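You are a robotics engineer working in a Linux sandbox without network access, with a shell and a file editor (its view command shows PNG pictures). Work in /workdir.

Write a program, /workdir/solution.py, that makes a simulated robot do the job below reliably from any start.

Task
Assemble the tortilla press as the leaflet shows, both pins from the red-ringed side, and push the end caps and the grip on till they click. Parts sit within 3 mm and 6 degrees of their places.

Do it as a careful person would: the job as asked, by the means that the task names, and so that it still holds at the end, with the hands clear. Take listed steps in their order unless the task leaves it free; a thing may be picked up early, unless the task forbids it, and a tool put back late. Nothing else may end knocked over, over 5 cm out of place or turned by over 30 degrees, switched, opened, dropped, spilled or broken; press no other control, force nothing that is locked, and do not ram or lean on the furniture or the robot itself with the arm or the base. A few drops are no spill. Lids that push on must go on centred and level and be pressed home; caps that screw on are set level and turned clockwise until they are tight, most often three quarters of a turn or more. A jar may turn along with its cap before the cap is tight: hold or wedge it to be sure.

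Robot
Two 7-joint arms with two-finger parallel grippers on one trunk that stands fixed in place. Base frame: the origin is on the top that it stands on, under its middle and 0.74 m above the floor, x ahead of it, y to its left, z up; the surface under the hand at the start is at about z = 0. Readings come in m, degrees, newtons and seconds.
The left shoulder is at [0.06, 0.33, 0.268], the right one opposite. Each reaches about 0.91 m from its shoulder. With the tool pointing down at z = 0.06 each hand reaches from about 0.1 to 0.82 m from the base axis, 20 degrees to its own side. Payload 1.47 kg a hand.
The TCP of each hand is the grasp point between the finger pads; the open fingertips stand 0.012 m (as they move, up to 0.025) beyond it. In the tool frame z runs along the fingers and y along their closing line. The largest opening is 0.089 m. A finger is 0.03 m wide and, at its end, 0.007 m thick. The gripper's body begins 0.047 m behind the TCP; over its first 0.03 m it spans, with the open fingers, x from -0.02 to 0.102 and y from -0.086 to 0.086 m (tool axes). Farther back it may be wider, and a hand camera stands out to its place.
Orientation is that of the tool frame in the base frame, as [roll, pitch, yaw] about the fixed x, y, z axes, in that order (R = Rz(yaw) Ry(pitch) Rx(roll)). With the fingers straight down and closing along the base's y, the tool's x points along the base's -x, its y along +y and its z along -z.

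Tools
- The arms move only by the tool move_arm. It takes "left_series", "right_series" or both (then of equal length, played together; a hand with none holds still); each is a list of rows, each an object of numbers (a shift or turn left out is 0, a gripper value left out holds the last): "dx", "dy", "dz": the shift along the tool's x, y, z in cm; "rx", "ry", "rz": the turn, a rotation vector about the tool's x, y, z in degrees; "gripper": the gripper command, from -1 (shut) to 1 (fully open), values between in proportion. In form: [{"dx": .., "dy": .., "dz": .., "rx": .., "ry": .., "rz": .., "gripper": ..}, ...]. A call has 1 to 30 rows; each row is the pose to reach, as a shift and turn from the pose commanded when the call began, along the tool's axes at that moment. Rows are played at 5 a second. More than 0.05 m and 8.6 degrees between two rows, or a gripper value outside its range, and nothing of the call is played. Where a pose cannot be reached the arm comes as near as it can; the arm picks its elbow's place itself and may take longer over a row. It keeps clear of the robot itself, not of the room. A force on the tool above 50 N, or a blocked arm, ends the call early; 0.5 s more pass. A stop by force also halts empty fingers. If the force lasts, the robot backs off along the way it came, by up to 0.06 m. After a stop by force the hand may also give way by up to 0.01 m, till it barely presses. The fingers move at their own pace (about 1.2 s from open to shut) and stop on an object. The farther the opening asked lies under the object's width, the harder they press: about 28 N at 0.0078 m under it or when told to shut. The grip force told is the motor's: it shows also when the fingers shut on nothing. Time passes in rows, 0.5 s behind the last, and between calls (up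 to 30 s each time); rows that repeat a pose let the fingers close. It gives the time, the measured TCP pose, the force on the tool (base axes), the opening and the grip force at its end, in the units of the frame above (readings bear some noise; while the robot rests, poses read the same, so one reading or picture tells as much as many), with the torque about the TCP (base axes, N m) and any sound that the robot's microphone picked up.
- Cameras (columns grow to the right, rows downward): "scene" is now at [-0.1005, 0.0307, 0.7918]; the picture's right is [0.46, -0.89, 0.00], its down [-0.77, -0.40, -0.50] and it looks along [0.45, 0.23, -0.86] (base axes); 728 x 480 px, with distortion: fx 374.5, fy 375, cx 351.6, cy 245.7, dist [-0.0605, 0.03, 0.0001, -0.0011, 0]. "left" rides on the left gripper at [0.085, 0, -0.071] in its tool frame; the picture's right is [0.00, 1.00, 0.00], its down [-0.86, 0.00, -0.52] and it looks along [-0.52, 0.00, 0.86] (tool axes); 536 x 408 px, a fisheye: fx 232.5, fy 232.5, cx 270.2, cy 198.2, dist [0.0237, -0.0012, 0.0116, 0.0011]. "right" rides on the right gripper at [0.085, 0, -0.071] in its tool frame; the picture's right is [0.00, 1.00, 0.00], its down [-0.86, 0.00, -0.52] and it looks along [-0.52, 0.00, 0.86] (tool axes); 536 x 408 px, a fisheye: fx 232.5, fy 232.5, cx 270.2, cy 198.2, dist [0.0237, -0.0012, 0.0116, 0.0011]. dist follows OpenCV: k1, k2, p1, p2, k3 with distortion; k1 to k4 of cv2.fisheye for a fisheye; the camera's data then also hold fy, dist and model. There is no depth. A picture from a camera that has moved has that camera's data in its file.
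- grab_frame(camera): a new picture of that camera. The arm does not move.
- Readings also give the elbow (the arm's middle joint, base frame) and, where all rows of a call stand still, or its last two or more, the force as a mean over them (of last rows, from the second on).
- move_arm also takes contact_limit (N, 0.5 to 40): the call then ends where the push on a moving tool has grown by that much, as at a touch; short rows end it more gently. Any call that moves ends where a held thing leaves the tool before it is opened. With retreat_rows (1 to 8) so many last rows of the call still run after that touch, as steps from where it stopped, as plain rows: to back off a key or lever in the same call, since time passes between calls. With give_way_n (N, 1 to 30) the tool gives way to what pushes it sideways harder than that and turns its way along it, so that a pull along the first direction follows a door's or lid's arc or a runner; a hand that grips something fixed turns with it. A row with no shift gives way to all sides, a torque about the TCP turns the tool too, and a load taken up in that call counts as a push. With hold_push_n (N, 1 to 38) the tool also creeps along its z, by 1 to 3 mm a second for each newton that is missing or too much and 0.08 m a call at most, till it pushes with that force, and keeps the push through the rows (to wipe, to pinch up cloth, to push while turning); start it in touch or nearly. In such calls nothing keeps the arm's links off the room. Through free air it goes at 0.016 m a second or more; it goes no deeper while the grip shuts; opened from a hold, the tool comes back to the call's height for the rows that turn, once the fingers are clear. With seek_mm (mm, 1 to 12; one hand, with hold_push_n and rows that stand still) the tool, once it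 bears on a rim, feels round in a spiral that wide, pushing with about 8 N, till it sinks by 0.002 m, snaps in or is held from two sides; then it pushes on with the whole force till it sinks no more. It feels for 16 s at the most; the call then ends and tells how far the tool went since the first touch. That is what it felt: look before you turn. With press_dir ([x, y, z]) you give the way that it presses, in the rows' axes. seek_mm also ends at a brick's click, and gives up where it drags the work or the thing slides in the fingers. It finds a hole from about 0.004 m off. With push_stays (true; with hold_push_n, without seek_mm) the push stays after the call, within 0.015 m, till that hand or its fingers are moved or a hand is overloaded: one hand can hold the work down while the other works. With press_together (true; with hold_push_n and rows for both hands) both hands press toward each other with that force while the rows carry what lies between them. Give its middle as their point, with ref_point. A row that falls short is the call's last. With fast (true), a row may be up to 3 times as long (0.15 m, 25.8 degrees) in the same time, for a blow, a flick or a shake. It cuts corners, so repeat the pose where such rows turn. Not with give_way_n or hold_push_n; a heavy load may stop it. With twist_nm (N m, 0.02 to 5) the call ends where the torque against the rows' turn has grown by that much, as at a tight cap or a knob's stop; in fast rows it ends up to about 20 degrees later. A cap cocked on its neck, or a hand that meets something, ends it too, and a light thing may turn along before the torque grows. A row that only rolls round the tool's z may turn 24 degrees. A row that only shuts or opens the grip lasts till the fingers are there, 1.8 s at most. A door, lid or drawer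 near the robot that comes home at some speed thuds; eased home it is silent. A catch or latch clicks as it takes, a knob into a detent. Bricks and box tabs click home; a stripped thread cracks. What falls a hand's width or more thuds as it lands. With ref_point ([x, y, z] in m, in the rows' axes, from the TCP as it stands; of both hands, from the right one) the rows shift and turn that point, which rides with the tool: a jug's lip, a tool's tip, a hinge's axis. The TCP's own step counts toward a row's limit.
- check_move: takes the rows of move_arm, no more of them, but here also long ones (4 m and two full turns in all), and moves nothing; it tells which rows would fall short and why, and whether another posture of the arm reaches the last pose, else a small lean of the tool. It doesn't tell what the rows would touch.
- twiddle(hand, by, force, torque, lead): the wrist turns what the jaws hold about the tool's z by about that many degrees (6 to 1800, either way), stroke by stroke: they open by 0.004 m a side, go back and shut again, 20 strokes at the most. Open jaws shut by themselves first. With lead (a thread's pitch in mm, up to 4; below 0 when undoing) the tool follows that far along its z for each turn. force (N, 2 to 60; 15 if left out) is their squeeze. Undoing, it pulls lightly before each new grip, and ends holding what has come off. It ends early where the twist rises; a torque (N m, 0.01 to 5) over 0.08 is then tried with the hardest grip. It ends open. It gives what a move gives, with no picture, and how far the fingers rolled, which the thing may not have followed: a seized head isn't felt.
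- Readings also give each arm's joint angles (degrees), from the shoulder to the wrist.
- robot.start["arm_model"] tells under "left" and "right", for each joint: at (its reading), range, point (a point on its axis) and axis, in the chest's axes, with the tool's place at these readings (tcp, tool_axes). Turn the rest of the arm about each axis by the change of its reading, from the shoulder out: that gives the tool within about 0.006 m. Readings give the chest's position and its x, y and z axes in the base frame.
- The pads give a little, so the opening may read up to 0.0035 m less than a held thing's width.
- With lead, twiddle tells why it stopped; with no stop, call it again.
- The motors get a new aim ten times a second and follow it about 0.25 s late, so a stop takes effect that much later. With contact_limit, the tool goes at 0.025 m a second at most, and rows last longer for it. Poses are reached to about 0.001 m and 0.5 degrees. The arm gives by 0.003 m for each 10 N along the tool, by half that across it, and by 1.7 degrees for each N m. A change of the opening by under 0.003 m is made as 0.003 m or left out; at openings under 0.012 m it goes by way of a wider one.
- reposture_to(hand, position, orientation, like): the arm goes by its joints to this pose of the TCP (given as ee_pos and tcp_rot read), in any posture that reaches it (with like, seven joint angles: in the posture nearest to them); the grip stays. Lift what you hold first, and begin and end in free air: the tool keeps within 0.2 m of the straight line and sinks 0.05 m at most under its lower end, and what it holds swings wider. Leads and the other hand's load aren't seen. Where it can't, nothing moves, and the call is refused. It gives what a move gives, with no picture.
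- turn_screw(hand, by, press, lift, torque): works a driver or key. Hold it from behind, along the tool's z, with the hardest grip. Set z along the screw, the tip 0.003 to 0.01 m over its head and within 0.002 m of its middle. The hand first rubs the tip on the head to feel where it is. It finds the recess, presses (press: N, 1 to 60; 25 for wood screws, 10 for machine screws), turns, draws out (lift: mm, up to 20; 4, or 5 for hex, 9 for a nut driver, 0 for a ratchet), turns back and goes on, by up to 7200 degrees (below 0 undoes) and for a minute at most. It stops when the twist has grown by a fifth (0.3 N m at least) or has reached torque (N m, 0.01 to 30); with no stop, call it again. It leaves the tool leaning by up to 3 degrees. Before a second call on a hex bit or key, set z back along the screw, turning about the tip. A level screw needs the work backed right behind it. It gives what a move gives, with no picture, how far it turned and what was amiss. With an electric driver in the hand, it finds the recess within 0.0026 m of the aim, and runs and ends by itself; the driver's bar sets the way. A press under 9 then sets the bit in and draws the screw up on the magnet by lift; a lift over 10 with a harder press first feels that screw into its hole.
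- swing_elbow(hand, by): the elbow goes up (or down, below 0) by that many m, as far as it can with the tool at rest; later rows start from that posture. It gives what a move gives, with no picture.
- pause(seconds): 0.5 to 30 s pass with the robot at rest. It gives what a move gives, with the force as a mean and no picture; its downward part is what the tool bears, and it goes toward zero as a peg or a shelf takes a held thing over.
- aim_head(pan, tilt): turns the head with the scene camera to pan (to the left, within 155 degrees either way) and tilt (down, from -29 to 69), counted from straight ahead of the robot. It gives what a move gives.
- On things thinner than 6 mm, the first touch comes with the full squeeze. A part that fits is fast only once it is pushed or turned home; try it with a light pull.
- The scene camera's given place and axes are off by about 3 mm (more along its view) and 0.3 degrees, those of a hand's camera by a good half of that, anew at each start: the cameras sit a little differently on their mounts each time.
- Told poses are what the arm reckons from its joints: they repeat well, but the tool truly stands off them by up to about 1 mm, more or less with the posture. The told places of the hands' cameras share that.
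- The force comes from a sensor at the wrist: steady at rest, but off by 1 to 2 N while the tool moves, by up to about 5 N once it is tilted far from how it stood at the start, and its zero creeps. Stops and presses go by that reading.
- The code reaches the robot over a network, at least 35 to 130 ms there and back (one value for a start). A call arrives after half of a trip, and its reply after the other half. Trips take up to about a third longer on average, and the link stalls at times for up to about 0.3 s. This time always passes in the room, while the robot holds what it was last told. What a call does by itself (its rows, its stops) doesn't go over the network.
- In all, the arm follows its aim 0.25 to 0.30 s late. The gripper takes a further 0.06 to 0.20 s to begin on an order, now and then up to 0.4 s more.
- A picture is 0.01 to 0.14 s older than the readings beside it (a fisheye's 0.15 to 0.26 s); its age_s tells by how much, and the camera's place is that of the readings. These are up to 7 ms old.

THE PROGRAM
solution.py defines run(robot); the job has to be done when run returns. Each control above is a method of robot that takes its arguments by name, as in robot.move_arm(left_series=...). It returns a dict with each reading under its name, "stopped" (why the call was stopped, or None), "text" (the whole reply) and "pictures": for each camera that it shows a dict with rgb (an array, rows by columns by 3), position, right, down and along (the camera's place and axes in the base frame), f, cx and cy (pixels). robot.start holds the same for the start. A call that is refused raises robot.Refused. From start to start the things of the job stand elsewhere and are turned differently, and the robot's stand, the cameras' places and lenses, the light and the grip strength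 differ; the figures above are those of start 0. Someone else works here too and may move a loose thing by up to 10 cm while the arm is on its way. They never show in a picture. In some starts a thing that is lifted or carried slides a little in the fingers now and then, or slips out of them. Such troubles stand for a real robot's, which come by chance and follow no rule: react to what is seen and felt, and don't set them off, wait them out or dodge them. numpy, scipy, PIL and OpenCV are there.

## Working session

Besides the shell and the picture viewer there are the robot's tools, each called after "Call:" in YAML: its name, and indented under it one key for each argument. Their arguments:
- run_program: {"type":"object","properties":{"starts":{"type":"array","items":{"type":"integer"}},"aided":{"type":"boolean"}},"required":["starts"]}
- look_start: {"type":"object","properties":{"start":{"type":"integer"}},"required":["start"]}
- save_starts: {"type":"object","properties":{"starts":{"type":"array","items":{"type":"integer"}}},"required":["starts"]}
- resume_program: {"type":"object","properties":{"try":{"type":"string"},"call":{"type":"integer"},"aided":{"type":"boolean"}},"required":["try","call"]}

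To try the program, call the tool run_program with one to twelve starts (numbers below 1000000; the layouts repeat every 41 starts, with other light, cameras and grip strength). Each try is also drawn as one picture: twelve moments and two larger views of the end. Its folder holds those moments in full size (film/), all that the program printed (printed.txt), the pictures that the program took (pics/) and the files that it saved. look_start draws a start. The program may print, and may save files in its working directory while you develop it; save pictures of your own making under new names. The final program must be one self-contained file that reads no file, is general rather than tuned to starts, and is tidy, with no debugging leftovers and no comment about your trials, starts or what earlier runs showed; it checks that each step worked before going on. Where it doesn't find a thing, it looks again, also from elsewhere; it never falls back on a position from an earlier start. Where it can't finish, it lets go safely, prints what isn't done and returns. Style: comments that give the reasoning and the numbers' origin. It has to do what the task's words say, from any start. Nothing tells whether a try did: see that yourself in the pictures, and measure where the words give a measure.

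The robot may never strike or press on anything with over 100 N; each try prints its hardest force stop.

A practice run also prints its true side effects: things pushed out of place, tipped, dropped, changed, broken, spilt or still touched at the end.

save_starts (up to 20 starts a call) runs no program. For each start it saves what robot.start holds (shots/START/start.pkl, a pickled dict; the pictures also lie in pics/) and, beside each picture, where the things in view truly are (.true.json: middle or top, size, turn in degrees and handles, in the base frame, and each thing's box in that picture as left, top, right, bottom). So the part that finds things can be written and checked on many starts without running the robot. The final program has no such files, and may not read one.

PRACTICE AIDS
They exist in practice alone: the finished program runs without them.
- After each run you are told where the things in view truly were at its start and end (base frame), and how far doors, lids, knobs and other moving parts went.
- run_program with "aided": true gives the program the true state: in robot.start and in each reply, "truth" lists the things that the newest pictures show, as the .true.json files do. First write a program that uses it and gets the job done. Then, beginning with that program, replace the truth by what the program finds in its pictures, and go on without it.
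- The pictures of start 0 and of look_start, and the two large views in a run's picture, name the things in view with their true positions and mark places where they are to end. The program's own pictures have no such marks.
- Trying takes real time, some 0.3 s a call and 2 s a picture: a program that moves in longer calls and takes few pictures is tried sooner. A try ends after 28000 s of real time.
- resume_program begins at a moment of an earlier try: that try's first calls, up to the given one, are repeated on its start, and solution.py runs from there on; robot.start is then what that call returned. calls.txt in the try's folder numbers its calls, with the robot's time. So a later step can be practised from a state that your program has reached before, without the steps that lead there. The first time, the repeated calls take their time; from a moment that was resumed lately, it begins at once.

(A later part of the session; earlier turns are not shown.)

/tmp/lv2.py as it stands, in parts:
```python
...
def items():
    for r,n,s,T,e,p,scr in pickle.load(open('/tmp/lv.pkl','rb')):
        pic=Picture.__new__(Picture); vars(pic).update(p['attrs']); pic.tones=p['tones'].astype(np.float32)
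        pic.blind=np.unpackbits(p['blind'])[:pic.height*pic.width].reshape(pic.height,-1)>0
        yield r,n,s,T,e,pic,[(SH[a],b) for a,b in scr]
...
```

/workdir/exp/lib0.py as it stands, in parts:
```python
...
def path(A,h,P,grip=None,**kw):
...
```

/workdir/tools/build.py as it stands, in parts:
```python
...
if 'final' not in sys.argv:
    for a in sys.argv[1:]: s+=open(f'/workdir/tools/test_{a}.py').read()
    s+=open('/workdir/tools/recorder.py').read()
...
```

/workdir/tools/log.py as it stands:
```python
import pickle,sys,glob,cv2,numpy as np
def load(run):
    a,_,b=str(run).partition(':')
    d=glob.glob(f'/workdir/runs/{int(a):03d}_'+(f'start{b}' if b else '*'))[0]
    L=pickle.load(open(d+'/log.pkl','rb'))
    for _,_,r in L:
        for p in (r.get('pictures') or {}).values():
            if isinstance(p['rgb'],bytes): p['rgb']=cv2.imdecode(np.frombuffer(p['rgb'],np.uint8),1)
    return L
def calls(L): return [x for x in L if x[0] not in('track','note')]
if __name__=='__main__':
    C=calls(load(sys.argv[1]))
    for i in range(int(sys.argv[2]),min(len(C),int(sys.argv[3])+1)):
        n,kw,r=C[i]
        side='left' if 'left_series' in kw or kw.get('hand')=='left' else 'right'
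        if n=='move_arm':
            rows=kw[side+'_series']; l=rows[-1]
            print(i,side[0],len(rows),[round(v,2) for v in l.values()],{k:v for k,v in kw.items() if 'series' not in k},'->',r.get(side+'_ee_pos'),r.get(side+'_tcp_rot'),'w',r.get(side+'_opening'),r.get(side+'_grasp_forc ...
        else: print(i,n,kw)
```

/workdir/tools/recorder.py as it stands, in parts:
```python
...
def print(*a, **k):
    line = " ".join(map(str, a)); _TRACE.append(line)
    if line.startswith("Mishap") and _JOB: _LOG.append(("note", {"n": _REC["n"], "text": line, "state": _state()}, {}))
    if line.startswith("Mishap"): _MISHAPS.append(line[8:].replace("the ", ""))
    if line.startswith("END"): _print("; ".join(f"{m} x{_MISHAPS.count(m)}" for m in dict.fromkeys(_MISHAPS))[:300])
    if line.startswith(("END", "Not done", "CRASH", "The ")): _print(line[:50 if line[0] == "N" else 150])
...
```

Call:
run_program:
  starts: [30,33,37,39,4,11,17,20,21,25,27,0]
  aided: true

```text
start 30: the program ran to its end; ended at 430 s after 218 calls; force stops 0; side effects: none; picture: runs/023_start30/film.png
truly, at the start (base frame, m): tortilla press base middle [0.372, -0.207, 0.036], turned -44.0 degrees; press liner middle [0.508, -0.353, 0.011], turned -129.0 degrees; pressing plate middle [0.201, -0.076, 0.013], turned -47.0 degrees; press lever middle [0.123, 0.023, 0.008], turned -43.0 degrees; press pin middle [0.744, -0.375, 0.02], turned 81.0 degrees; press pin middle [0.753, -0.317, 0.02], turned -99.0 degrees; lever grip middle [0.109, 0.176, 0.011], turned -46.0 degrees; end cap middle [0.46, -0.534, 0.01], turned -50.0 degrees; end cap middle [0.503, -0.586, 0.01], turned -14.0 degrees; leaflet middle [0.491, 0.05, 0.133], turned -51.0 degrees
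truly, at the end (base frame, m): tortilla press base middle [0.375, -0.203, 0.036], turned -44.0 degrees; press liner middle [0.386, -0.214, 0.035], turned -43.0 degrees; pressing plate middle [0.361, -0.218, 0.041], turned -44.0 degrees; press lever middle [0.376, -0.203, 0.062], turned -44.0 degrees; press pin middle [0.456, -0.122, 0.061], turned 46.0 degrees; press pin middle [0.297, -0.288, 0.038], turned -134.0 degrees; lever grip middle [0.308, -0.274, 0.062], turned -44.0 degrees; end cap middle [0.273, -0.264, 0.038], turned -134.0 degrees; end cap middle [0.432, -0.098, 0.061], turned -134.0 degrees; leaflet middle [0.491, 0.05, 0.133], turned -51.0 degrees; pin rest middle [0.742, -0.345, 0.011], turned -9.0 degrees
truly, parts that move: stove front left knob turns from 180 (shut) to 0 (open) degrees: 180 at the start, 180 to 180 on the way, 180 at the end

END calls=218 t=430.0 cpu=42

start 33: the program ran to its end; ended at 565 s after 301 calls; force stops 0; side effects: none; picture: runs/023_start33/film.png
truly, at the start (base frame, m): tortilla press base middle [0.292, 0.258, 0.036], turned -81.0 degrees; press liner middle [0.268, 0.047, 0.011], turned -176.0 degrees; pressing plate middle [0.1, 0.485, 0.013], turned -92.0 degrees; press lever middle [0.39, 0.532, 0.008], turned -91.0 degrees; press pin middle [0.314, -0.134, 0.02], turned -15.0 degrees; press pin middle [0.371, -0.149, 0.02], turned 165.0 degrees; lever grip middle [0.242, 0.703, 0.011], turned -97.0 degrees; end cap middle [0.094, 0.016, 0.01], turned -94.0 degrees; end cap middle [0.199, -0.148, 0.01], turned -68.0 degrees; leaflet middle [0.572, 0.235, 0.133], turned -87.0 degrees; pin rest middle [0.344, -0.135, 0.011], turned -105.0 degrees
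truly, at the end (base frame, m): tortilla press base middle [0.334, 0.14, 0.036], turned -83.0 degrees; press liner middle [0.336, 0.125, 0.035], turned -83.0 degrees; pressing plate middle [0.314, 0.138, 0.041], turned -83.0 degrees; press lever middle [0.336, 0.14, 0.062], turned -82.0 degrees; press pin middle [0.449, 0.152, 0.061], turned 7.0 degrees; press pin middle [0.22, 0.125, 0.038], turned -173.0 degrees; lever grip middle [0.238, 0.127, 0.062], turned -82.0 degrees; end cap middle [0.216, 0.159, 0.038], turned 7.0 degrees; end cap middle [0.445, 0.186, 0.061], turned -173.0 degrees; leaflet middle [0.572, 0.235, 0.133], turned -87.0 degrees; pin rest middle [0.344, -0.135, 0.011], turned -105.0 degrees
cap is nowhere to be seen x1
END calls=301 t=565.1 cpu=63

start 37: the program ran to its end; ended at 386 s after 207 calls; force stops 0; side effects: none; picture: runs/023_start37/film.png
truly, at the start (base frame, m): tortilla press base middle [0.401, -0.162, 0.036], turned -86.0 degrees; press liner middle [0.391, -0.367, 0.011], turned 178.0 degrees; pressing plate middle [0.234, 0.059, 0.013], turned -180.0 degrees; press lever middle [0.305, 0.195, 0.008], turned -86.0 degrees; press pin middle [0.421, -0.521, 0.02], turned -1.0 degrees; press pin middle [0.48, -0.522, 0.02], turned 180.0 degrees; lever grip middle [0.465, 0.303, 0.011], turned -125.0 degrees; end cap middle [0.253, -0.451, 0.01], turned -118.0 degrees; end cap middle [0.188, -0.428, 0.01], turned -64.0 degrees; leaflet middle [0.665, -0.171, 0.133], turned -93.0 degrees; stove front left knob middle [0.186, -0.885, 0.117], turned to 180.0 degrees (shut 180.0, open 0.0); pin rest middle [0.451, -0.515, 0.011], turned -91.0 degrees
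truly, at the end (base frame, m): tortilla press base middle [0.404, -0.162, 0.036], turned -87.0 degrees; press liner middle [0.405, -0.177, 0.035], turned -87.0 degrees; pressing plate middle [0.384, -0.164, 0.041], turned -87.0 degrees; press lever middle [0.406, -0.162, 0.062], turned -86.0 degrees; press pin middle [0.519, -0.156, 0.062], turned 0.0 degrees; press pin middle [0.289, -0.17, 0.038], turned -177.0 degrees; lever grip middle [0.307, -0.168, 0.062], turned -86.0 degrees; end cap middle [0.517, -0.123, 0.062], turned -173.0 degrees; end cap middle [0.287, -0.136, 0.038], turned -177.0 degrees; leaflet middle [0.665, -0.171, 0.133], turned -93.0 degrees; pin rest middle [0.451, -0.515, 0.011], turned -91.0 degrees
truly, parts that move: stove front left knob turns from 180 (shut) to 0 (open) degrees: 180 at the start, 180 to 180 on the way, 180 at the end

END calls=207 t=385.8 cpu=34

start 39: the program ran to its end; ended at 427 s after 224 calls; force stops 0; side effects: none; picture: runs/023_start39/film.png
truly, at the start (base frame, m): tortilla press base middle [0.323, 0.257, 0.036], turned -89.0 degrees; press liner middle [0.293, 0.038, 0.011], turned -179.0 degrees; pressing plate middle [0.313, 0.476, 0.013], turned 83.0 degrees; press lever middle [0.263, 0.597, 0.008], turned -90.0 degrees; press pin middle [0.332, -0.096, 0.02], turned -38.0 degrees; press pin middle [0.379, -0.132, 0.02], turned 142.0 degrees; lever grip middle [0.361, 0.676, 0.011], turned -80.0 degrees; end cap middle [0.127, -0.048, 0.01], turned -130.0 degrees; end cap middle [0.231, -0.117, 0.01], turned -62.0 degrees; leaflet middle [0.584, 0.25, 0.133], turned -90.0 degrees; pin rest middle [0.36, -0.109, 0.011], turned -128.0 degrees
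truly, at the end (base frame, m): tortilla press base middle [0.288, 0.181, 0.036], turned -60.0 degrees; press liner middle [0.297, 0.167, 0.035], turned -59.0 degrees; pressing plate middle [0.271, 0.17, 0.041], turned -59.0 degrees; press lever middle [0.289, 0.18, 0.062], turned -59.0 degrees; press pin middle [0.19, 0.121, 0.039], turned 30.0 degrees; press pin middle [0.388, 0.238, 0.062], turned -148.0 degrees; lever grip middle [0.205, 0.129, 0.062], turned -59.0 degrees; end cap middle [0.173, 0.15, 0.039], turned 31.0 degrees; end cap middle [0.371, 0.267, 0.062], turned 26.0 degrees; leaflet middle [0.584, 0.25, 0.133], turned -90.0 degrees; pin rest middle [0.359, -0.109, 0.011], turned -127.0 degrees
truly, parts that move: stove front left knob turns from 180 (shut) to 0 (open) degrees: 180 at the start, 180 to 180 on the way, 180 at the end

END calls=224 t=427.4 cpu=46

start 4: the program ran to its end; ended at 412 s after 218 calls; force stops 0; side effects: none; picture: runs/023_start4/film.png
truly, at the start (base frame, m): tortilla press base middle [0.269, 0.233, 0.036], turned -88.0 degrees; press liner middle [0.289, 0.04, 0.011], turned -180.0 degrees; pressing plate middle [0.235, 0.46, 0.013], turned -79.0 degrees; press lever middle [0.331, 0.606, 0.008], turned -95.0 degrees; press pin middle [0.326, -0.155, 0.02], turned 3.0 degrees; press pin middle [0.384, -0.152, 0.02], turned -177.0 degrees; lever grip middle [0.292, 0.709, 0.011], turned -107.0 degrees; end cap middle [0.294, -0.083, 0.01], turned -111.0 degrees; end cap middle [0.23, -0.15, 0.01], turned -91.0 degrees; leaflet middle [0.555, 0.183, 0.133], turned -88.0 degrees; pin rest middle [0.355, -0.147, 0.011], turned -87.0 degrees
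truly, at the end (base frame, m): tortilla press base middle [0.309, 0.156, 0.036], turned -75.0 degrees; press liner middle [0.313, 0.141, 0.035], turned -75.0 degrees; pressing plate middle [0.29, 0.151, 0.041], turned -75.0 degrees; press lever middle [0.31, 0.156, 0.062], turned -75.0 degrees; press pin middle [0.421, 0.183, 0.062], turned 14.0 degrees; press pin middle [0.198, 0.126, 0.038], turned -165.0 degrees; lever grip middle [0.214, 0.13, 0.062], turned -75.0 degrees; end cap middle [0.412, 0.216, 0.062], turned 11.0 degrees; end cap middle [0.19, 0.158, 0.038], turned 15.0 degrees; leaflet middle [0.555, 0.183, 0.133], turned -88.0 degrees; pin rest middle [0.354, -0.147, 0.011], turned -88.0 degrees
truly, parts that move: stove front left knob turns from 180 (shut) to 0 (open) degrees: 180 at the start, 180 to 180 on the way, 180 at the end

END calls=218 t=412.4 cpu=41

start 11: the program ran to its end; ended at 401 s after 217 calls; force stops 0; side effects: none; picture: runs/023_start11/film.png
truly, at the start (base frame, m): tortilla press base middle [0.285, 0.25, 0.036], turned -90.0 degrees; press liner middle [0.303, 0.054, 0.011], turned 174.0 degrees; pressing plate middle [0.323, 0.455, 0.013], turned 89.0 degrees; press lever middle [0.222, 0.586, 0.008], turned -84.0 degrees; press pin middle [0.388, -0.133, 0.02], turned -3.0 degrees; press pin middle [0.447, -0.136, 0.02], turned 177.0 degrees; lever grip middle [0.197, 0.661, 0.011], turned -95.0 degrees; end cap middle [0.21, -0.09, 0.01], turned -64.0 degrees; end cap middle [0.114, -0.063, 0.01], turned -69.0 degrees; leaflet middle [0.556, 0.321, 0.133], turned -94.0 degrees; pin rest middle [0.418, -0.128, 0.011], turned -93.0 degrees
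truly, at the end (base frame, m): tortilla press base middle [0.287, 0.135, 0.036], turned -77.0 degrees; press liner middle [0.29, 0.12, 0.035], turned -77.0 degrees; pressing plate middle [0.267, 0.13, 0.041], turned -78.0 degrees; press lever middle [0.288, 0.135, 0.062], turned -77.0 degrees; press pin middle [0.175, 0.108, 0.039], turned 13.0 degrees; press pin middle [0.4, 0.158, 0.062], turned -166.0 degrees; lever grip middle [0.191, 0.112, 0.062], turned -77.0 degrees; end cap middle [0.168, 0.141, 0.039], turned 13.0 degrees; end cap middle [0.392, 0.191, 0.062], turned -164.0 degrees; leaflet middle [0.556, 0.321, 0.133], turned -94.0 degrees; pin rest middle [0.416, -0.128, 0.011], turned -92.0 degrees
truly, parts that move: stove front left knob turns from 180 (shut) to 0 (open) degrees: 180 at the start, 180 to 180 on the way, 180 at the end

END calls=217 t=401.0 cpu=44

start 17: the program ran to its end; ended at 404 s after 217 calls; force stops 0; side effects: none; picture: runs/023_start17/film.png
truly, at the start (base frame, m): tortilla press base middle [0.354, -0.136, 0.036], turned -43.0 degrees; press liner middle [0.479, -0.301, 0.011], turned -124.0 degrees; pressing plate middle [0.207, 0.014, 0.013], turned 138.0 degrees; press lever middle [0.153, 0.142, 0.008], turned -40.0 degrees; press pin middle [0.683, -0.379, 0.02], turned 27.0 degrees; press pin middle [0.735, -0.352, 0.02], turned -153.0 degrees; lever grip middle [0.039, 0.141, 0.011], turned -31.0 degrees; end cap middle [0.529, -0.456, 0.01], turned -27.0 degrees; end cap middle [0.599, -0.494, 0.01], turned -41.0 degrees; leaflet middle [0.602, 0.034, 0.133], turned -48.0 degrees; pin rest middle [0.706, -0.359, 0.011], turned -63.0 degrees
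truly, at the end (base frame, m): tortilla press base middle [0.357, -0.133, 0.036], turned -43.0 degrees; press liner middle [0.368, -0.145, 0.035], turned -43.0 degrees; pressing plate middle [0.343, -0.148, 0.041], turned -44.0 degrees; press lever middle [0.358, -0.133, 0.062], turned -43.0 degrees; press pin middle [0.437, -0.051, 0.062], turned 47.0 degrees; press pin middle [0.279, -0.218, 0.039], turned -133.0 degrees; lever grip middle [0.291, -0.205, 0.062], turned -43.0 degrees; end cap middle [0.255, -0.195, 0.039], turned -133.0 degrees; end cap middle [0.412, -0.027, 0.062], turned -133.0 degrees; leaflet middle [0.602, 0.034, 0.133], turned -48.0 degrees
truly, parts that move: stove front left knob turns from 180 (shut) to 0 (open) degrees: 180 at the start, 180 to 180 on the way, 180 at the end

END calls=217 t=403.6 cpu=39

start 20: the program ran to its end; ended at 388 s after 202 calls; force stops 0; side effects: none; picture: runs/023_start20/film.png
truly, at the start (base frame, m): tortilla press base middle [0.252, -0.21, 0.036], turned -95.0 degrees; press liner middle [0.255, -0.415, 0.011], turned 176.0 degrees; pressing plate middle [0.218, 0.011, 0.013], turned -2.0 degrees; press lever middle [0.253, 0.154, 0.008], turned -96.0 degrees; press pin middle [0.378, -0.571, 0.02], turned 6.0 degrees; press pin middle [0.436, -0.564, 0.02], turned -173.0 degrees; lever grip middle [0.306, 0.213, 0.011], turned -91.0 degrees; end cap middle [0.228, -0.566, 0.01], turned -55.0 degrees; end cap middle [0.288, -0.595, 0.01], turned -122.0 degrees; stove front left knob middle [0.036, -0.935, 0.117], turned to 180.0 degrees (shut 180.0, open 0.0); leaflet middle [0.496, -0.116, 0.133], turned -90.0 degrees
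truly, at the end (base frame, m): tortilla press base middle [0.256, -0.174, 0.036], turned -123.0 degrees; press liner middle [0.246, -0.189, 0.035], turned -122.0 degrees; pressing plate middle [0.239, -0.164, 0.041], turned -124.0 degrees; press lever middle [0.257, -0.175, 0.062], turned -123.0 degrees; press pin middle [0.159, -0.112, 0.038], turned -33.0 degrees; press pin middle [0.352, -0.238, 0.061], turned 147.0 degrees; lever grip middle [0.174, -0.12, 0.062], turned -123.0 degrees; end cap middle [0.37, -0.21, 0.062], turned -33.0 degrees; end cap middle [0.177, -0.084, 0.038], turned 147.0 degrees; leaflet middle [0.496, -0.116, 0.133], turned -90.0 degrees
truly, parts that move: stove front left knob turns from 180 (shut) to 0 (open) degrees: 180 at the start, 180 to 180 on the way, 180 at the end

END calls=202 t=388.0 cpu=41

start 21: the program ran to its end; ended at 396 s after 212 calls; force stops 0; side effects: none; picture: runs/023_start21/film.png
truly, at the start (base frame, m): tortilla press base middle [0.373, -0.151, 0.036], turned -43.0 degrees; press liner middle [0.529, -0.263, 0.011], turned -135.0 degrees; pressing plate middle [0.249, 0.041, 0.013], turned 47.0 degrees; press lever middle [0.169, 0.19, 0.008], turned -50.0 degrees; press pin middle [0.682, -0.343, 0.02], turned 42.0 degrees; press pin middle [0.725, -0.303, 0.02], turned -137.0 degrees; lever grip middle [0.032, 0.156, 0.011], turned -15.0 degrees; end cap middle [0.384, -0.387, 0.01], turned -76.0 degrees; end cap middle [0.528, -0.485, 0.01], turned -32.0 degrees; leaflet middle [0.64, -0.007, 0.133], turned -49.0 degrees; pin rest middle [0.699, -0.318, 0.011], turned -47.0 degrees
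truly, at the end (base frame, m): tortilla press base middle [0.376, -0.148, 0.036], turned -43.0 degrees; press liner middle [0.387, -0.158, 0.035], turned -44.0 degrees; pressing plate middle [0.362, -0.162, 0.041], turned -44.0 degrees; press lever middle [0.377, -0.146, 0.062], turned -43.0 degrees; press pin middle [0.297, -0.232, 0.038], turned 47.0 degrees; press pin middle [0.456, -0.065, 0.062], turned -133.0 degrees; lever grip middle [0.309, -0.218, 0.062], turned -43.0 degrees; end cap middle [0.431, -0.042, 0.062], turned 47.0 degrees; end cap middle [0.273, -0.209, 0.038], turned 47.0 degrees; leaflet middle [0.64, -0.007, 0.133], turned -49.0 degrees; pin rest middle [0.699, -0.318, 0.011], turned -48.0 degrees

END calls=212 t=395.5 cpu=39

start 25: the program ran to its end; ended at 398 s after 211 calls; force stops 0; side effects: none; picture: runs/023_start25/film.png
truly, at the start (base frame, m): tortilla press base middle [0.389, -0.116, 0.036], turned -43.0 degrees; press liner middle [0.488, -0.306, 0.011], turned -132.0 degrees; pressing plate middle [0.212, 0.037, 0.013], turned -47.0 degrees; press lever middle [0.178, 0.186, 0.008], turned -46.0 degrees; press pin middle [0.692, -0.332, 0.02], turned 69.0 degrees; press pin middle [0.713, -0.277, 0.02], turned -111.0 degrees; lever grip middle [0.077, 0.162, 0.011], turned -47.0 degrees; end cap middle [0.529, -0.464, 0.01], turned -9.0 degrees; end cap middle [0.592, -0.435, 0.01], turned -61.0 degrees; leaflet middle [0.613, 0.058, 0.133], turned -46.0 degrees; pin rest middle [0.697, -0.302, 0.011], turned -21.0 degrees
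truly, at the end (base frame, m): tortilla press base middle [0.391, -0.113, 0.036], turned -43.0 degrees; press liner middle [0.403, -0.124, 0.035], turned -44.0 degrees; pressing plate middle [0.377, -0.128, 0.041], turned -44.0 degrees; press lever middle [0.392, -0.112, 0.062], turned -43.0 degrees; press pin middle [0.313, -0.197, 0.038], turned 47.0 degrees; press pin middle [0.471, -0.03, 0.061], turned -133.0 degrees; lever grip middle [0.324, -0.184, 0.062], turned -43.0 degrees; end cap middle [0.288, -0.174, 0.038], turned -133.0 degrees; end cap middle [0.447, -0.007, 0.061], turned 47.0 degrees; leaflet middle [0.613, 0.058, 0.133], turned -46.0 degrees; pin rest middle [0.696, -0.302, 0.011], turned -21.0 degrees
truly, parts that move: stove front left knob turns from 180 (shut) to 0 (open) degrees: 180 at the start, 180 to 180 on the way, 180 at the end

END calls=211 t=397.7 cpu=40

start 27: the program ran to its end; ended at 377 s after 181 calls; force stops 4, the hardest at 59 N; side effects: none; picture: runs/023_start27/film.png
truly, at the start (base frame, m): tortilla press base middle [0.368, 0.123, 0.036], turned -133.0 degrees; press liner middle [0.236, -0.027, 0.011], turned 132.0 degrees; pressing plate middle [0.503, 0.293, 0.013], turned -134.0 degrees; press lever middle [0.554, 0.459, 0.008], turned -137.0 degrees; press pin middle [0.101, -0.163, 0.02], turned -45.0 degrees; press pin middle [0.143, -0.204, 0.02], turned 136.0 degrees; lever grip middle [0.696, 0.447, 0.011], turned -165.0 degrees; end cap middle [0.166, -0.123, 0.01], turned -138.0 degrees; end cap middle [0.123, -0.085, 0.01], turned -112.0 degrees; leaflet middle [0.581, -0.034, 0.133], turned -131.0 degrees; pin rest middle [0.127, -0.179, 0.011], turned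 -134.0 degrees
truly, at the end (base frame, m): tortilla press base middle [0.535, 0.336, 0.036], turned -34.0 degrees; press liner middle [0.548, 0.326, 0.035], turned -35.0 degrees; pressing plate middle [0.523, 0.32, 0.041], turned -34.0 degrees; press lever middle [0.565, 0.474, 0.008], turned -121.0 degrees; press pin middle [0.471, 0.241, 0.039], turned 56.0 degrees; press pin middle [0.143, -0.204, 0.02], turned 136.0 degrees; lever grip middle [0.696, 0.447, 0.011], turned -165.0 degrees; end cap middle [0.443, 0.26, 0.039], turned 56.0 degrees; end cap middle [0.123, -0.085, 0.01], turned -112.0 degrees; leaflet middle [0.581, -0.034, 0.133], turned -131.0 degrees; pin rest middle [0.127, -0.179, 0.011], turned -134.0 degrees
truly, parts that move: stove front left knob turns from 180 (shut) to 0 (open) degrees: 180 at the start, 180 to 180 on the way, 180 at the end
Not done: lay in the lever, pin the lever, cap the
left hand didn't get where it should x4; fingers met something on their way down to lever x4
END calls=181 t=376.8 cpu=61

start 0: the program ran to its end; ended at 381 s after 210 calls; force stops 0; side effects: none; picture: runs/023_start0/film.png
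truly, at the start (base frame, m): tortilla press base middle [0.356, 0.252, 0.036], turned -88.0 degrees; press liner middle [0.331, 0.042, 0.011], turned -176.0 degrees; pressing plate middle [0.391, 0.467, 0.013], turned -179.0 degrees; press lever middle [0.352, 0.607, 0.008], turned -90.0 degrees; press pin middle [0.525, -0.005, 0.02], turned -11.0 degrees; press pin middle [0.583, -0.016, 0.02], turned 169.0 degrees; lever grip middle [0.416, 0.666, 0.011], turned -70.0 degrees; end cap middle [0.393, -0.125, 0.01], turned -118.0 degrees; end cap middle [0.185, -0.05, 0.01], turned -69.0 degrees; pin rest middle [0.555, -0.004, 0.011], turned -101.0 degrees; leaflet middle [0.645, 0.292, 0.133], turned -92.0 degrees
truly, at the end (base frame, m): tortilla press base middle [0.358, 0.252, 0.036], turned -89.0 degrees; press liner middle [0.358, 0.235, 0.035], turned -88.0 degrees; pressing plate middle [0.338, 0.245, 0.041], turned -93.0 degrees; press lever middle [0.359, 0.251, 0.062], turned -88.0 degrees; press pin middle [0.243, 0.248, 0.039], turned 0.0 degrees; press pin middle [0.473, 0.253, 0.061], turned -179.0 degrees; lever grip middle [0.26, 0.249, 0.062], turned -88.0 degrees; end cap middle [0.243, 0.281, 0.039], turned -177.0 degrees; end cap middle [0.472, 0.287, 0.061], turned -179.0 degrees; leaflet middle [0.645, 0.292, 0.133], turned -92.0 degrees; pin rest middle [0.554, -0.004, 0.011], turned -100.0 degrees
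truly, parts that move: stove front left knob turns from 180 (shut) to 0 (open) degrees: 180 at the start, 180 to 180 on the way, 180 at the end
lever slipped out of fingers x1
END calls=210 t=380.9 cpu=38
```

```bash
cd /workdir; cut -c1-220 runs/023_start27/trace.txt | sed -n '/make_reachable/,$p' | grep -v "seated\|lowered" | head -120
```

```text
#53 t=123.0 make_reachable 
#53 t=123.0 inspect lever
   #55 search lever(632.0 378.0 8.0 | 0.0 0.0 -136.5)
#55 t=126.7 inspect grip
   #57 search grip(706.2 411.1 11.0 | 0.0 0.0 -74.6)
   hole 0.6898597
#59 t=132.8 inspect pin
   #61 search pin(74.3 -190.4 19.5 | 0.0 0.0 44.8)
#61 t=137.6 inspect pin
   #64 search pin(116.5 -231.2 19.5 | 0.0 0.0 47.5)
#64 t=148.9 inspect cap
   #66 search cap(171.5 -117.4 9.7 | 0.0 3.0 43.1)
   hole -0.023103237
   hole 0.7419235
#71 t=159.7 inspect cap
   #74 search cap(126.0 -77.5 9.7 | 0.0 3.0 66.6)
   hole 0.018273175
   hole 0.7452234
   #82 track base True 0.81/0.81/0.81 n=212 d=(1.1 -0.3 -0.0 | 0.0 0.0 0.2)
   #83 t=208.8 r lim=6 F=[-0.3, -0.2, -0.4] w=0.0619 
   #92 track base True 0.78/0.79/0.78/0.74/0.28 n=323 d=(-1.7 1.3 0.0 | 0.0 0.0 -0.6)
   #92 track plate True 0.79/0.79/0.79 n=328 d=(-1.4 -0.1 0.0 | 0.0 0.0 0.6)
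#92 t=233.1 pick pin right lean 24 at (74.3 -190.4 19.5 | 0.0 0.0 44.8)
   #94 track pin False 0.59/0.59/0.59 n=54 d=(0.0 0.0 0.0 | 0.0 0.0 0.0)
#94 t=239.4 find pin
   #94 search pin(86.7 -178.7 19.5 | 0.0 0.0 -139.7)
#94 t=239.4 inspect pin
   #96 search pin(74.3 -190.3 19.5 | 0.0 0.0 44.9)
#96 t=241.9 pick pin right lean 24 at (74.3 -190.3 19.5 | 0.0 0.0 44.9)
   #98 track pin False 0.58/0.58/0.59 n=54 d=(0.0 0.0 0.0 | 0.0 0.0 0.0)
#98 t=244.2 find pin
   #98 search pin(86.6 -178.8 19.5 | 0.0 0.0 -140.8)
#98 t=244.2 inspect pin
   #100 search pin(85.8 -177.9 19.5 | 0.0 0.0 -130.1)
#100 t=246.5 pick pin right lean 24 at (85.8 -177.9 19.5 | 0.0 0.0 -130.1)
   swing {'hand': 'right', 'by': 0.07494460759360866} [55.5, -37.2, 17.0, 171.0, 18.3, 69.6, 7.1]
   #104 track pin True 0.70/0.79/0.79 n=67 d=(-1.0 -0.1 0.0 | 0.0 0.0 -2.8)
   #105 t=259.5 r lim=6 F=[-0.4, -0.1, -1.3] w=0.0328 
#108 t=263.4 present right
   #111 track pin held True 0.85/0.85/0.87 n=48 d=(0.2 0.0 -0.0 | 0.0 0.1 -0.0)
   #111 track base True 0.87/0.87/0.87 n=100 d=(0.2 -0.9 0.0 | 0.0 0.0 -0.2)
   #112 t=272.3 r lim=5 F=[-0.6, -1.0, -1.4] w=0.0195 
   #113 track pin held True 0.81/0.81/0.83 n=48 d=(0.1 0.0 -0.0 | -0.0 0.1 0.0)
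   #113 track base True 0.84/0.84/0.83 n=97 d=(0.4 0.4 0.3 | 0.0 0.0 -0.0)
   #114 t=274.1 r lim=5 F=[-0.6, -0.8, -1.3] w=0.0195 
   #115 t=278.6 r lim=5 F=[-1.1, -2.7, -0.5] w=0.0195 
   short by -0.6
   #118 track base True 0.82/0.82/0.79 n=156 d=(-0.7 -0.4 -0.0 | 0.0 0.0 0.1)
   #118 track pin True 0.92/0.92/0.90 n=30 d=(-1.5 0.1 -0.3 | 0.0 0.0 0.2)
#118 t=281.3 pick cap left lean 0 at (159.2 -128.8 9.7 | 0.0 3.0 -137.9)
   #121 track cap True 1.00/1.00/1.00 n=39 d=(0.2 -0.3 0.0 | -0.0 0.0 0.2)
   #122 t=293.2 l lim=6 F=[0.3, -0.8, -0.4] w=0.0341 
#125 t=297.1 present left
   #127 track cap held True 0.99/0.99/1.00 n=25 d=(-0.3 0.0 0.4 | -0.0 -0.0 0.0)
   #127 track base True 0.84/0.84/0.84 n=180 d=(-0.3 1.0 -0.0 | 0.0 0.0 0.0)
   #128 t=304.1 l lim=5 F=[0.2, -0.7, -0.7] w=0.0208 
   #129 track cap held True 0.99/0.99/1.00 n=22 d=(-0.1 0.0 -0.0 | 0.0 0.0 0.0)
   #129 track base True 0.85/0.85/0.85 n=133 d=(0.4 -0.0 -0.1 | 0.0 0.0 -0.1)
   #130 t=305.8 l lim=5 F=[0.1, -0.7, -0.9] w=0.0208 
   #131 t=307.9 l lim=5 F=[-0.1, -0.7, -1.0] w=0.0208 
   short by 0.4
   #132 track pin True 0.51/0.64/0.98 n=58 d=(3.7 -0.3 -0.2 | 0.0 0.0 -0.7)
   #135 track base True 0.81/0.81/0.81 n=224 d=(-0.1 0.0 -0.1 | 0.0 0.0 0.1)
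   #135 track cap True 0.98/0.98/0.98 n=27 d=(0.3 0.1 -0.0 | 0.0 0.0 0.0)
#135 t=310.9 click_cap pin cap
   #137 track base True 0.91/0.91/0.91 n=119 d=(0.3 -0.3 -0.0 | 0.0 0.0 -0.3)
   #137 track pin True 0.99/0.99/0.99 n=39 d=(-0.4 0.5 -0.2 | 0.0 0.0 -0.0)
   #137 track cap True 1.00/1.00/1.00 n=31 d=(-0.1 0.1 -0.1 | 0.0 0.0 0.0)
   #138 t=317.5 l lim=4 F=[0.3, -0.4, -0.5] w=0.0889 
   #139 t=323.2 l lim=None F=[-0.8, 0.9, 2.7] w=0.0811 heard=snap
#143 t=328.0 pick lever left lean 0 at (632.0 378.0 8.0 | 0.0 0.0 -136.5)
   #145 track lever False 0.18/0.18/0.19 n=217 d=(0.0 0.0 0.0 | 0.0 0.0 0.0)
#145 t=333.1 find lever
   #145 search lever MISSING
   #147 search lever(659.3 399.5 8.0 | 0.0 0.0 -125.8)
#147 t=335.9 inspect lever
   #149 search lever(654.5 403.1 8.0 | 0.0 0.0 -125.6)
#149 t=338.1 pick lever left lean 0 at (654.5 403.1 8.0 | 0.0 0.0 -125.6)
   #151 track lever True 0.18/0.25/0.75 n=212 d=(-9.0 0.7 0.0 | 0.0 0.0 2.2)
   #152 t=342.1 l lim=None F=[0.7, -0.4, -0.9] w=0.0372 stopped=stopped in row 2 (left hand): the force on the tool passed its limit at 59 N (the readings are from after the stop); the commanded pose is now the mea
Mishap: the left hand didn't get where it should
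#152 t=342.1 recover 
#153 t=343.4 pick lever left lean 0 at (660.4 410.0 8.0 | 0.0 0.0 -123.4)
   #155 track lever True 0.96/0.96/0.96 n=165 d=(0.5 -0.4 0.0 | 0.0 0.0 0.7)
   #156 t=346.4 l lim=6 F=[-3.1, -0.7, 4.1] w=0.0265 TOUCH
Mishap: the fingers met something on their way down to the lever
#156 t=346.4 recover 
#157 t=347.7 inspect lever
   #159 search lever(659.6 410.0 8.0 | 0.0 0.0 -122.8)
#159 t=349.1 pick lever left lean 0 at (659.6 410.0 8.0 | 0.0 0.0 -122.8)
   #161 track lever True 0.88/0.88/0.88 n=214 d=(-0.0 0.4 0.0 | 0.0 0.0 0.1)
   #162 t=353.0 l lim=6 F=[-6.2, -3.1, 5.7] w=0.0268 TOUCH
Mishap: the fingers met something on their way down to the lever
#162 t=353.0 recover 
#163 t=354.8 inspect lever
   #165 search lever(659.8 410.3 8.0 | 0.0 0.0 -122.6)
#165 t=356.2 pick lever left lean 0 at (659.8 410.3 8.0 | 0.0 0.0 -122.6)
   #167 track lever True 0.85/0.87/0.87 n=215 d=(-3.0 0.5 0.0 | 0.0 0.0 0.9)
   #168 t=360.4 l lim=6 F=[-4.6, -2.7, 5.6] w=0.0265 TOUCH
Mishap: the fingers met something on their way down to the lever
#168 t=360.4 recover 
#169 t=361.6 inspect lever
   #171 search lever(663.2 414.2 8.0 | 0.0 0.0 -121.1)
#171 t=363.6 pick lever left lean 0 at (663.2 414.2 8.0 | 0.0 0.0 -121.1)
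   #172 t=366.1 l lim=None F=[0.9, -2.3, 4.2] w=0.0432 stopped=stopped in row 4 (left hand): the force on the tool passed its limit at 50 N (the readings are from after the stop); the commanded pose is now the mea
Mishap: the left hand didn't get where it should
#172 t=366.1 recover 
#173 t=367.4 pick lever left lean 0 at (663.2 414.2 8.0 | 0.0 0.0 -121.1)
   #174 t=368.6 l lim=None F=[1.4, 0.0, 1.7] w=0.0372 stopped=stopped in row 3 (left hand): the force on the tool passed its limit at 50 N (the readings are from after the stop); the commanded pose is now the mea
Mishap: the left hand didn't get where it should
#174 t=368.6 recover 
#175 t=369.8 pick lever left lean 0 at (663.2 414.2 8.0 | 0.0 0.0 -121.1)
   #176 t=371.0 l lim=None F=[0.5, -0.1, 0.1] w=0.0369 stopped=stopped in row 3 (left hand): the force on the tool passed its limit at 50 N (the readings are from after the stop); the commanded pose is now the mea
Mishap: the left hand didn't get where it should
#176 t=371.0 recover 
#177 t=372.3 pick lever left lean 0 at (663.2 414.2 8.0 | 0.0 0.0 -121.1)
   #179 track lever True 0.95/0.95/0.95 n=167 d=(-0.3 -0.1 0.0 | 0.0 0.0 0.1)
   #180 t=375.5 l lim=6 F=[-2.0, 0.0, 5.5] w=0.0265 TOUCH
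Mishap: the fingers met something on their way down to the lever
Not done: lay in the lever, pin the lever, cap the lever's pin, click the lever's cap, push on the grip
```

View /workdir/runs/023_start27/film.png

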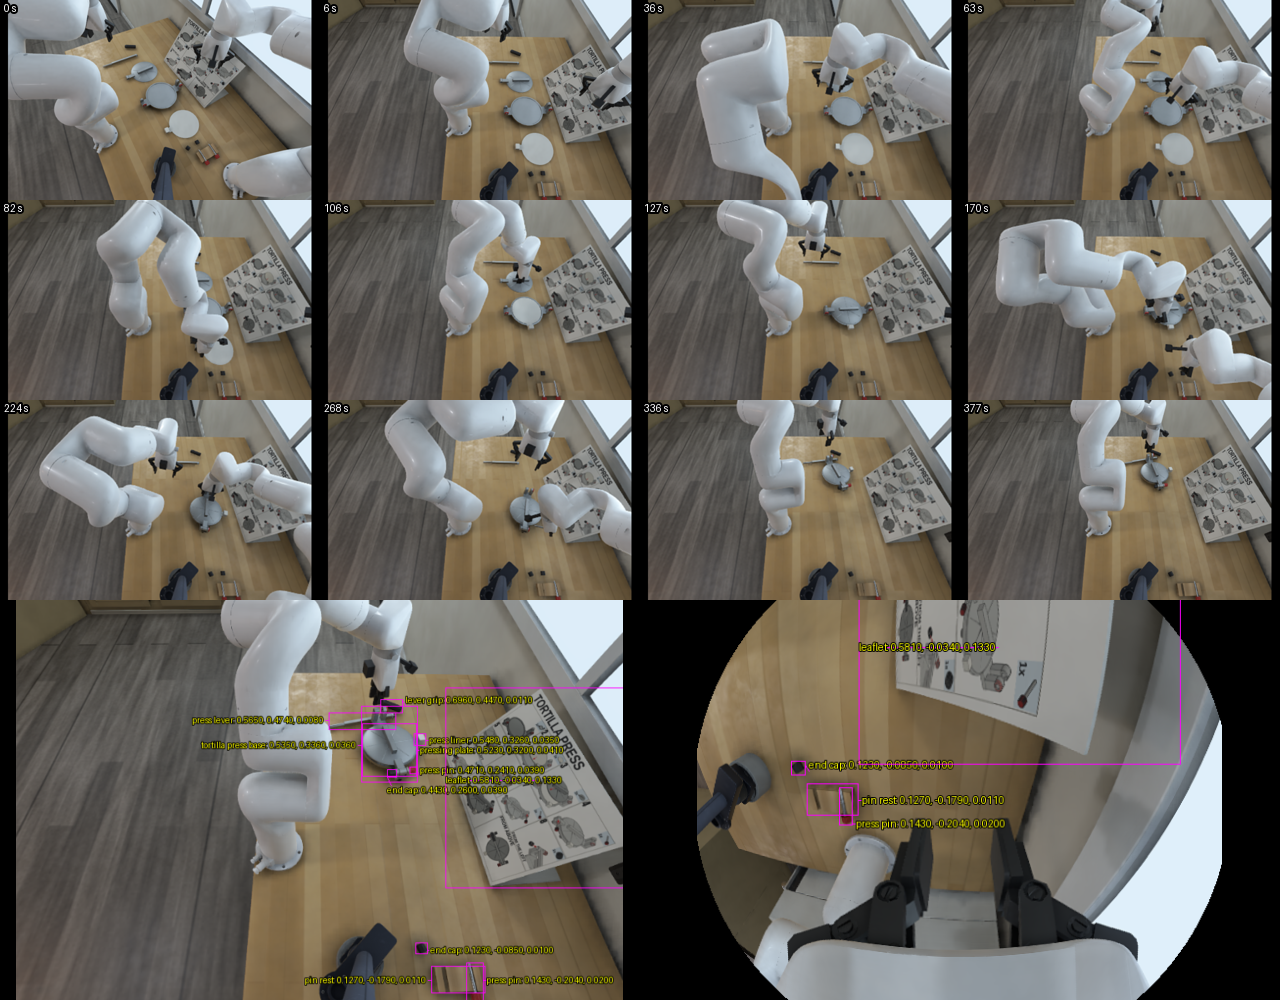

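```bash
cd /workdir; export OMP_NUM_THREADS=1 OPENBLAS_NUM_THREADS=1; cat > tools/moves.py <<'E'
"""moves.py RUN:start name...: when things moved (truth)."""
import sys; sys.path.insert(0,'/workdir/tools')
from log import *
last={}
for i,(n,kw,r) in enumerate(calls(load(sys.argv[1]))):
    for x in r.get('truth') or []:
        if any(a in x['name'] for a in sys.argv[2:]):
            v=(tuple(list(x.values())[1]),[round(v,1) for k,v in x.items() if 'turn' in k][0])
            k=x['name']
            if k not in last or np.abs(np.subtract(last[k][0],v[0])).max()>0.0015 or abs(last[k][1]-v[1])>1.1:
                print(i,n,r.get('time_s'),k,v); last[k]=v
E
python3 tools/moves.py 23:27 base "press lever"; python3 tools/log.py 23:27 136 153
```

```text
136 l 13 [4.08, 0.04, 2.26, -0.22, 0.17, -89.91, 1.0] {} -> [0.2674, 0.0665, 0.0784] [-180.0, 0.3, 30.7] w 0.0889 0.1 F [-0.4, -0.9, -0.1] 314.6   
137 grab_frame {'camera': 'left'}
138 l 9 [0.01, -0.06, 3.46, 0.01, 0.22, 0.13] {'contact_limit': 4} -> [0.2667, 0.0674, 0.0436] [179.7, -0.2, 30.6] w 0.0889 0.0 F [0.3, -0.4, -0.5] 317.5   
139 l 1 [0.0, 0.0, 0.0, 0.0, 0.0, 0.0, -1.0] {} -> [0.2672, 0.0672, 0.044] [179.6, -0.2, 30.7] w 0.0811 27.8 F [-0.8, 0.9, 2.7] 323.2  snap 
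140 l 1 [0.0, 0.0, 0.0, 0.0, 0.0, 0.0] {} -> [0.2672, 0.0672, 0.044] [179.6, -0.2, 30.7] w 0.0811 27.5 F [-0.8, 0.9, 2.8] 324.1   
141 l 2 [0.0, -0.13, 0.0, 0.0, 0.0, 0.0] {} -> [0.2667, 0.0681, 0.0445] [179.6, -0.2, 30.6] w 0.0811 28.3 F [0.9, -0.5, 0.2] 325.2   
142 l 1 [0.0, 0.0, 0.0, 0.0, 0.0, 0.0, 1.0] {} -> [0.2668, 0.0685, 0.0444] [-179.9, -0.1, 30.6] w 0.0889 0.1 F [0.3, -0.6, -0.2] 326.5   
143 l 4 [0.0, 0.0, -5.0, 0.0, 0.0, 0.0] {} -> [0.266, 0.0681, 0.0943] [179.8, -0.2, 30.7] w 0.0889 0.1 F [0.0, -0.6, -0.3] 328.0   
144 l 19 [45.41, -15.84, 1.56, 0.0, -0.0, 77.09, -0.42] {} -> [0.5748, 0.4302, 0.0807] [179.3, -0.3, -46.9] w 0.0304 8.9 F [-4.5, -11.6, 6.2] 333.1   
145 grab_frame {'camera': 'left'}
146 l 5 [-3.53, -0.33, -11.93, 0.66, -0.18, -16.86, 1.0] {} -> [0.5533, 0.4645, 0.1979] [-179.3, -0.1, -29.7] w 0.0889 0.1 F [-0.2, -0.6, -0.3] 335.9   
147 grab_frame {'camera': 'left'}
148 l 3 [1.87, -0.24, 4.14, -0.78, -0.09, 0.41, 1.0] {} -> [0.5709, 0.4578, 0.1557] [179.9, 0.1, -29.8] w 0.0889 0.2 F [-0.2, -0.6, -0.8] 338.1   
149 grab_frame {'camera': 'left'}
150 l 4 [2.03, -0.15, 7.78, 0.05, 0.1, 5.93, -0.42] {} -> [0.59, 0.4384, 0.0914] [178.7, 0.1, -36.7] w 0.0289 9.5 F [-8.3, -12.7, 20.5] 340.5   
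151 grab_frame {'camera': 'left'}
152 l 2 [-0.69, -1.25, 1.3, 1.1, 0.05, -2.97, -0.42] {} -> [0.5916, 0.4424, 0.0889] [177.6, 0.7, -34.8] w 0.0372 0.0 F [0.7, -0.4, -0.9] 342.1 stopped in row 2 (left hand): the force on the tool passed i  
153 l 3 [-0.04, 0.13, -3.11, 0.0, 0.0, 0.0] {} -> [0.5919, 0.4412, 0.1215] [178.5, 0.1, -34.8] w 0.032 0.0 F [0.2, -0.8, -0.8] 343.4   Traceback (most recent call last):
  File "/workdir/tools/moves.py", line 8, in <module>
    v=(tuple(list(x.values())[1]),[round(v,1) for k,v in x.items() if 'turn' in k][0])
                                  ~~~~~~~~~~~~~~~~~~~~~~~~~~~~~~~~~~~~~~~~~~~~~~~~^^^
IndexError: list index out of range
```

```bash
cd /workdir; export OMP_NUM_THREADS=1 OPENBLAS_NUM_THREADS=1; python3 - <<'E'
import sys; sys.path.insert(0,'tools')
from log import *
C=calls(load('23:27')); print(C[143][2]['truth'][0])
E
sed -i "s/\[round(v,1) for k,v in x.items() if 'turn' in k\]\[0\]/([round(v,1) for k,v in x.items() if 'turn' in k or 'yaw' in k]+[0])[0]/" tools/moves.py
python3 tools/moves.py 23:27 base "press lever"
```

```text
{'name': 'tortilla press base', 'centre': [0.366, 0.126, 0.036], 'size': [0.176, 0.251, 0.072], 'yaw': -59.0, 'tilt': 0, 'foot_top_z': [0.0, 0.072]}
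0 start 0.0 tortilla press base ((0.368, 0.123, 0.036), -133.0)
0 start 0.0 press lever ((0.554, 0.459, 0.008), -137.0)
86 move_arm 218.5 tortilla press base ((0.358, 0.069, 0.036), -142.0)
87 move_arm 223.6 tortilla press base ((0.366, 0.126, 0.036), -59.0)
144 move_arm 333.1 tortilla press base ((0.534, 0.322, 0.036), -28.0)
144 move_arm 333.1 press lever ((0.561, 0.469, 0.008), -126.0)
146 move_arm 335.9 tortilla press base ((0.534, 0.324, 0.036), -28.0)
150 move_arm 340.5 tortilla press base ((0.537, 0.33, 0.036), -30.0)
150 move_arm 340.5 press lever ((0.563, 0.471, 0.008), -123.0)
152 move_arm 342.1 tortilla press base ((0.535, 0.333, 0.036), -32.0)
166 move_arm 358.6 tortilla press base ((0.535, 0.335, 0.036), -34.0)
166 move_arm 358.6 press lever ((0.564, 0.473, 0.008), -122.0)
```

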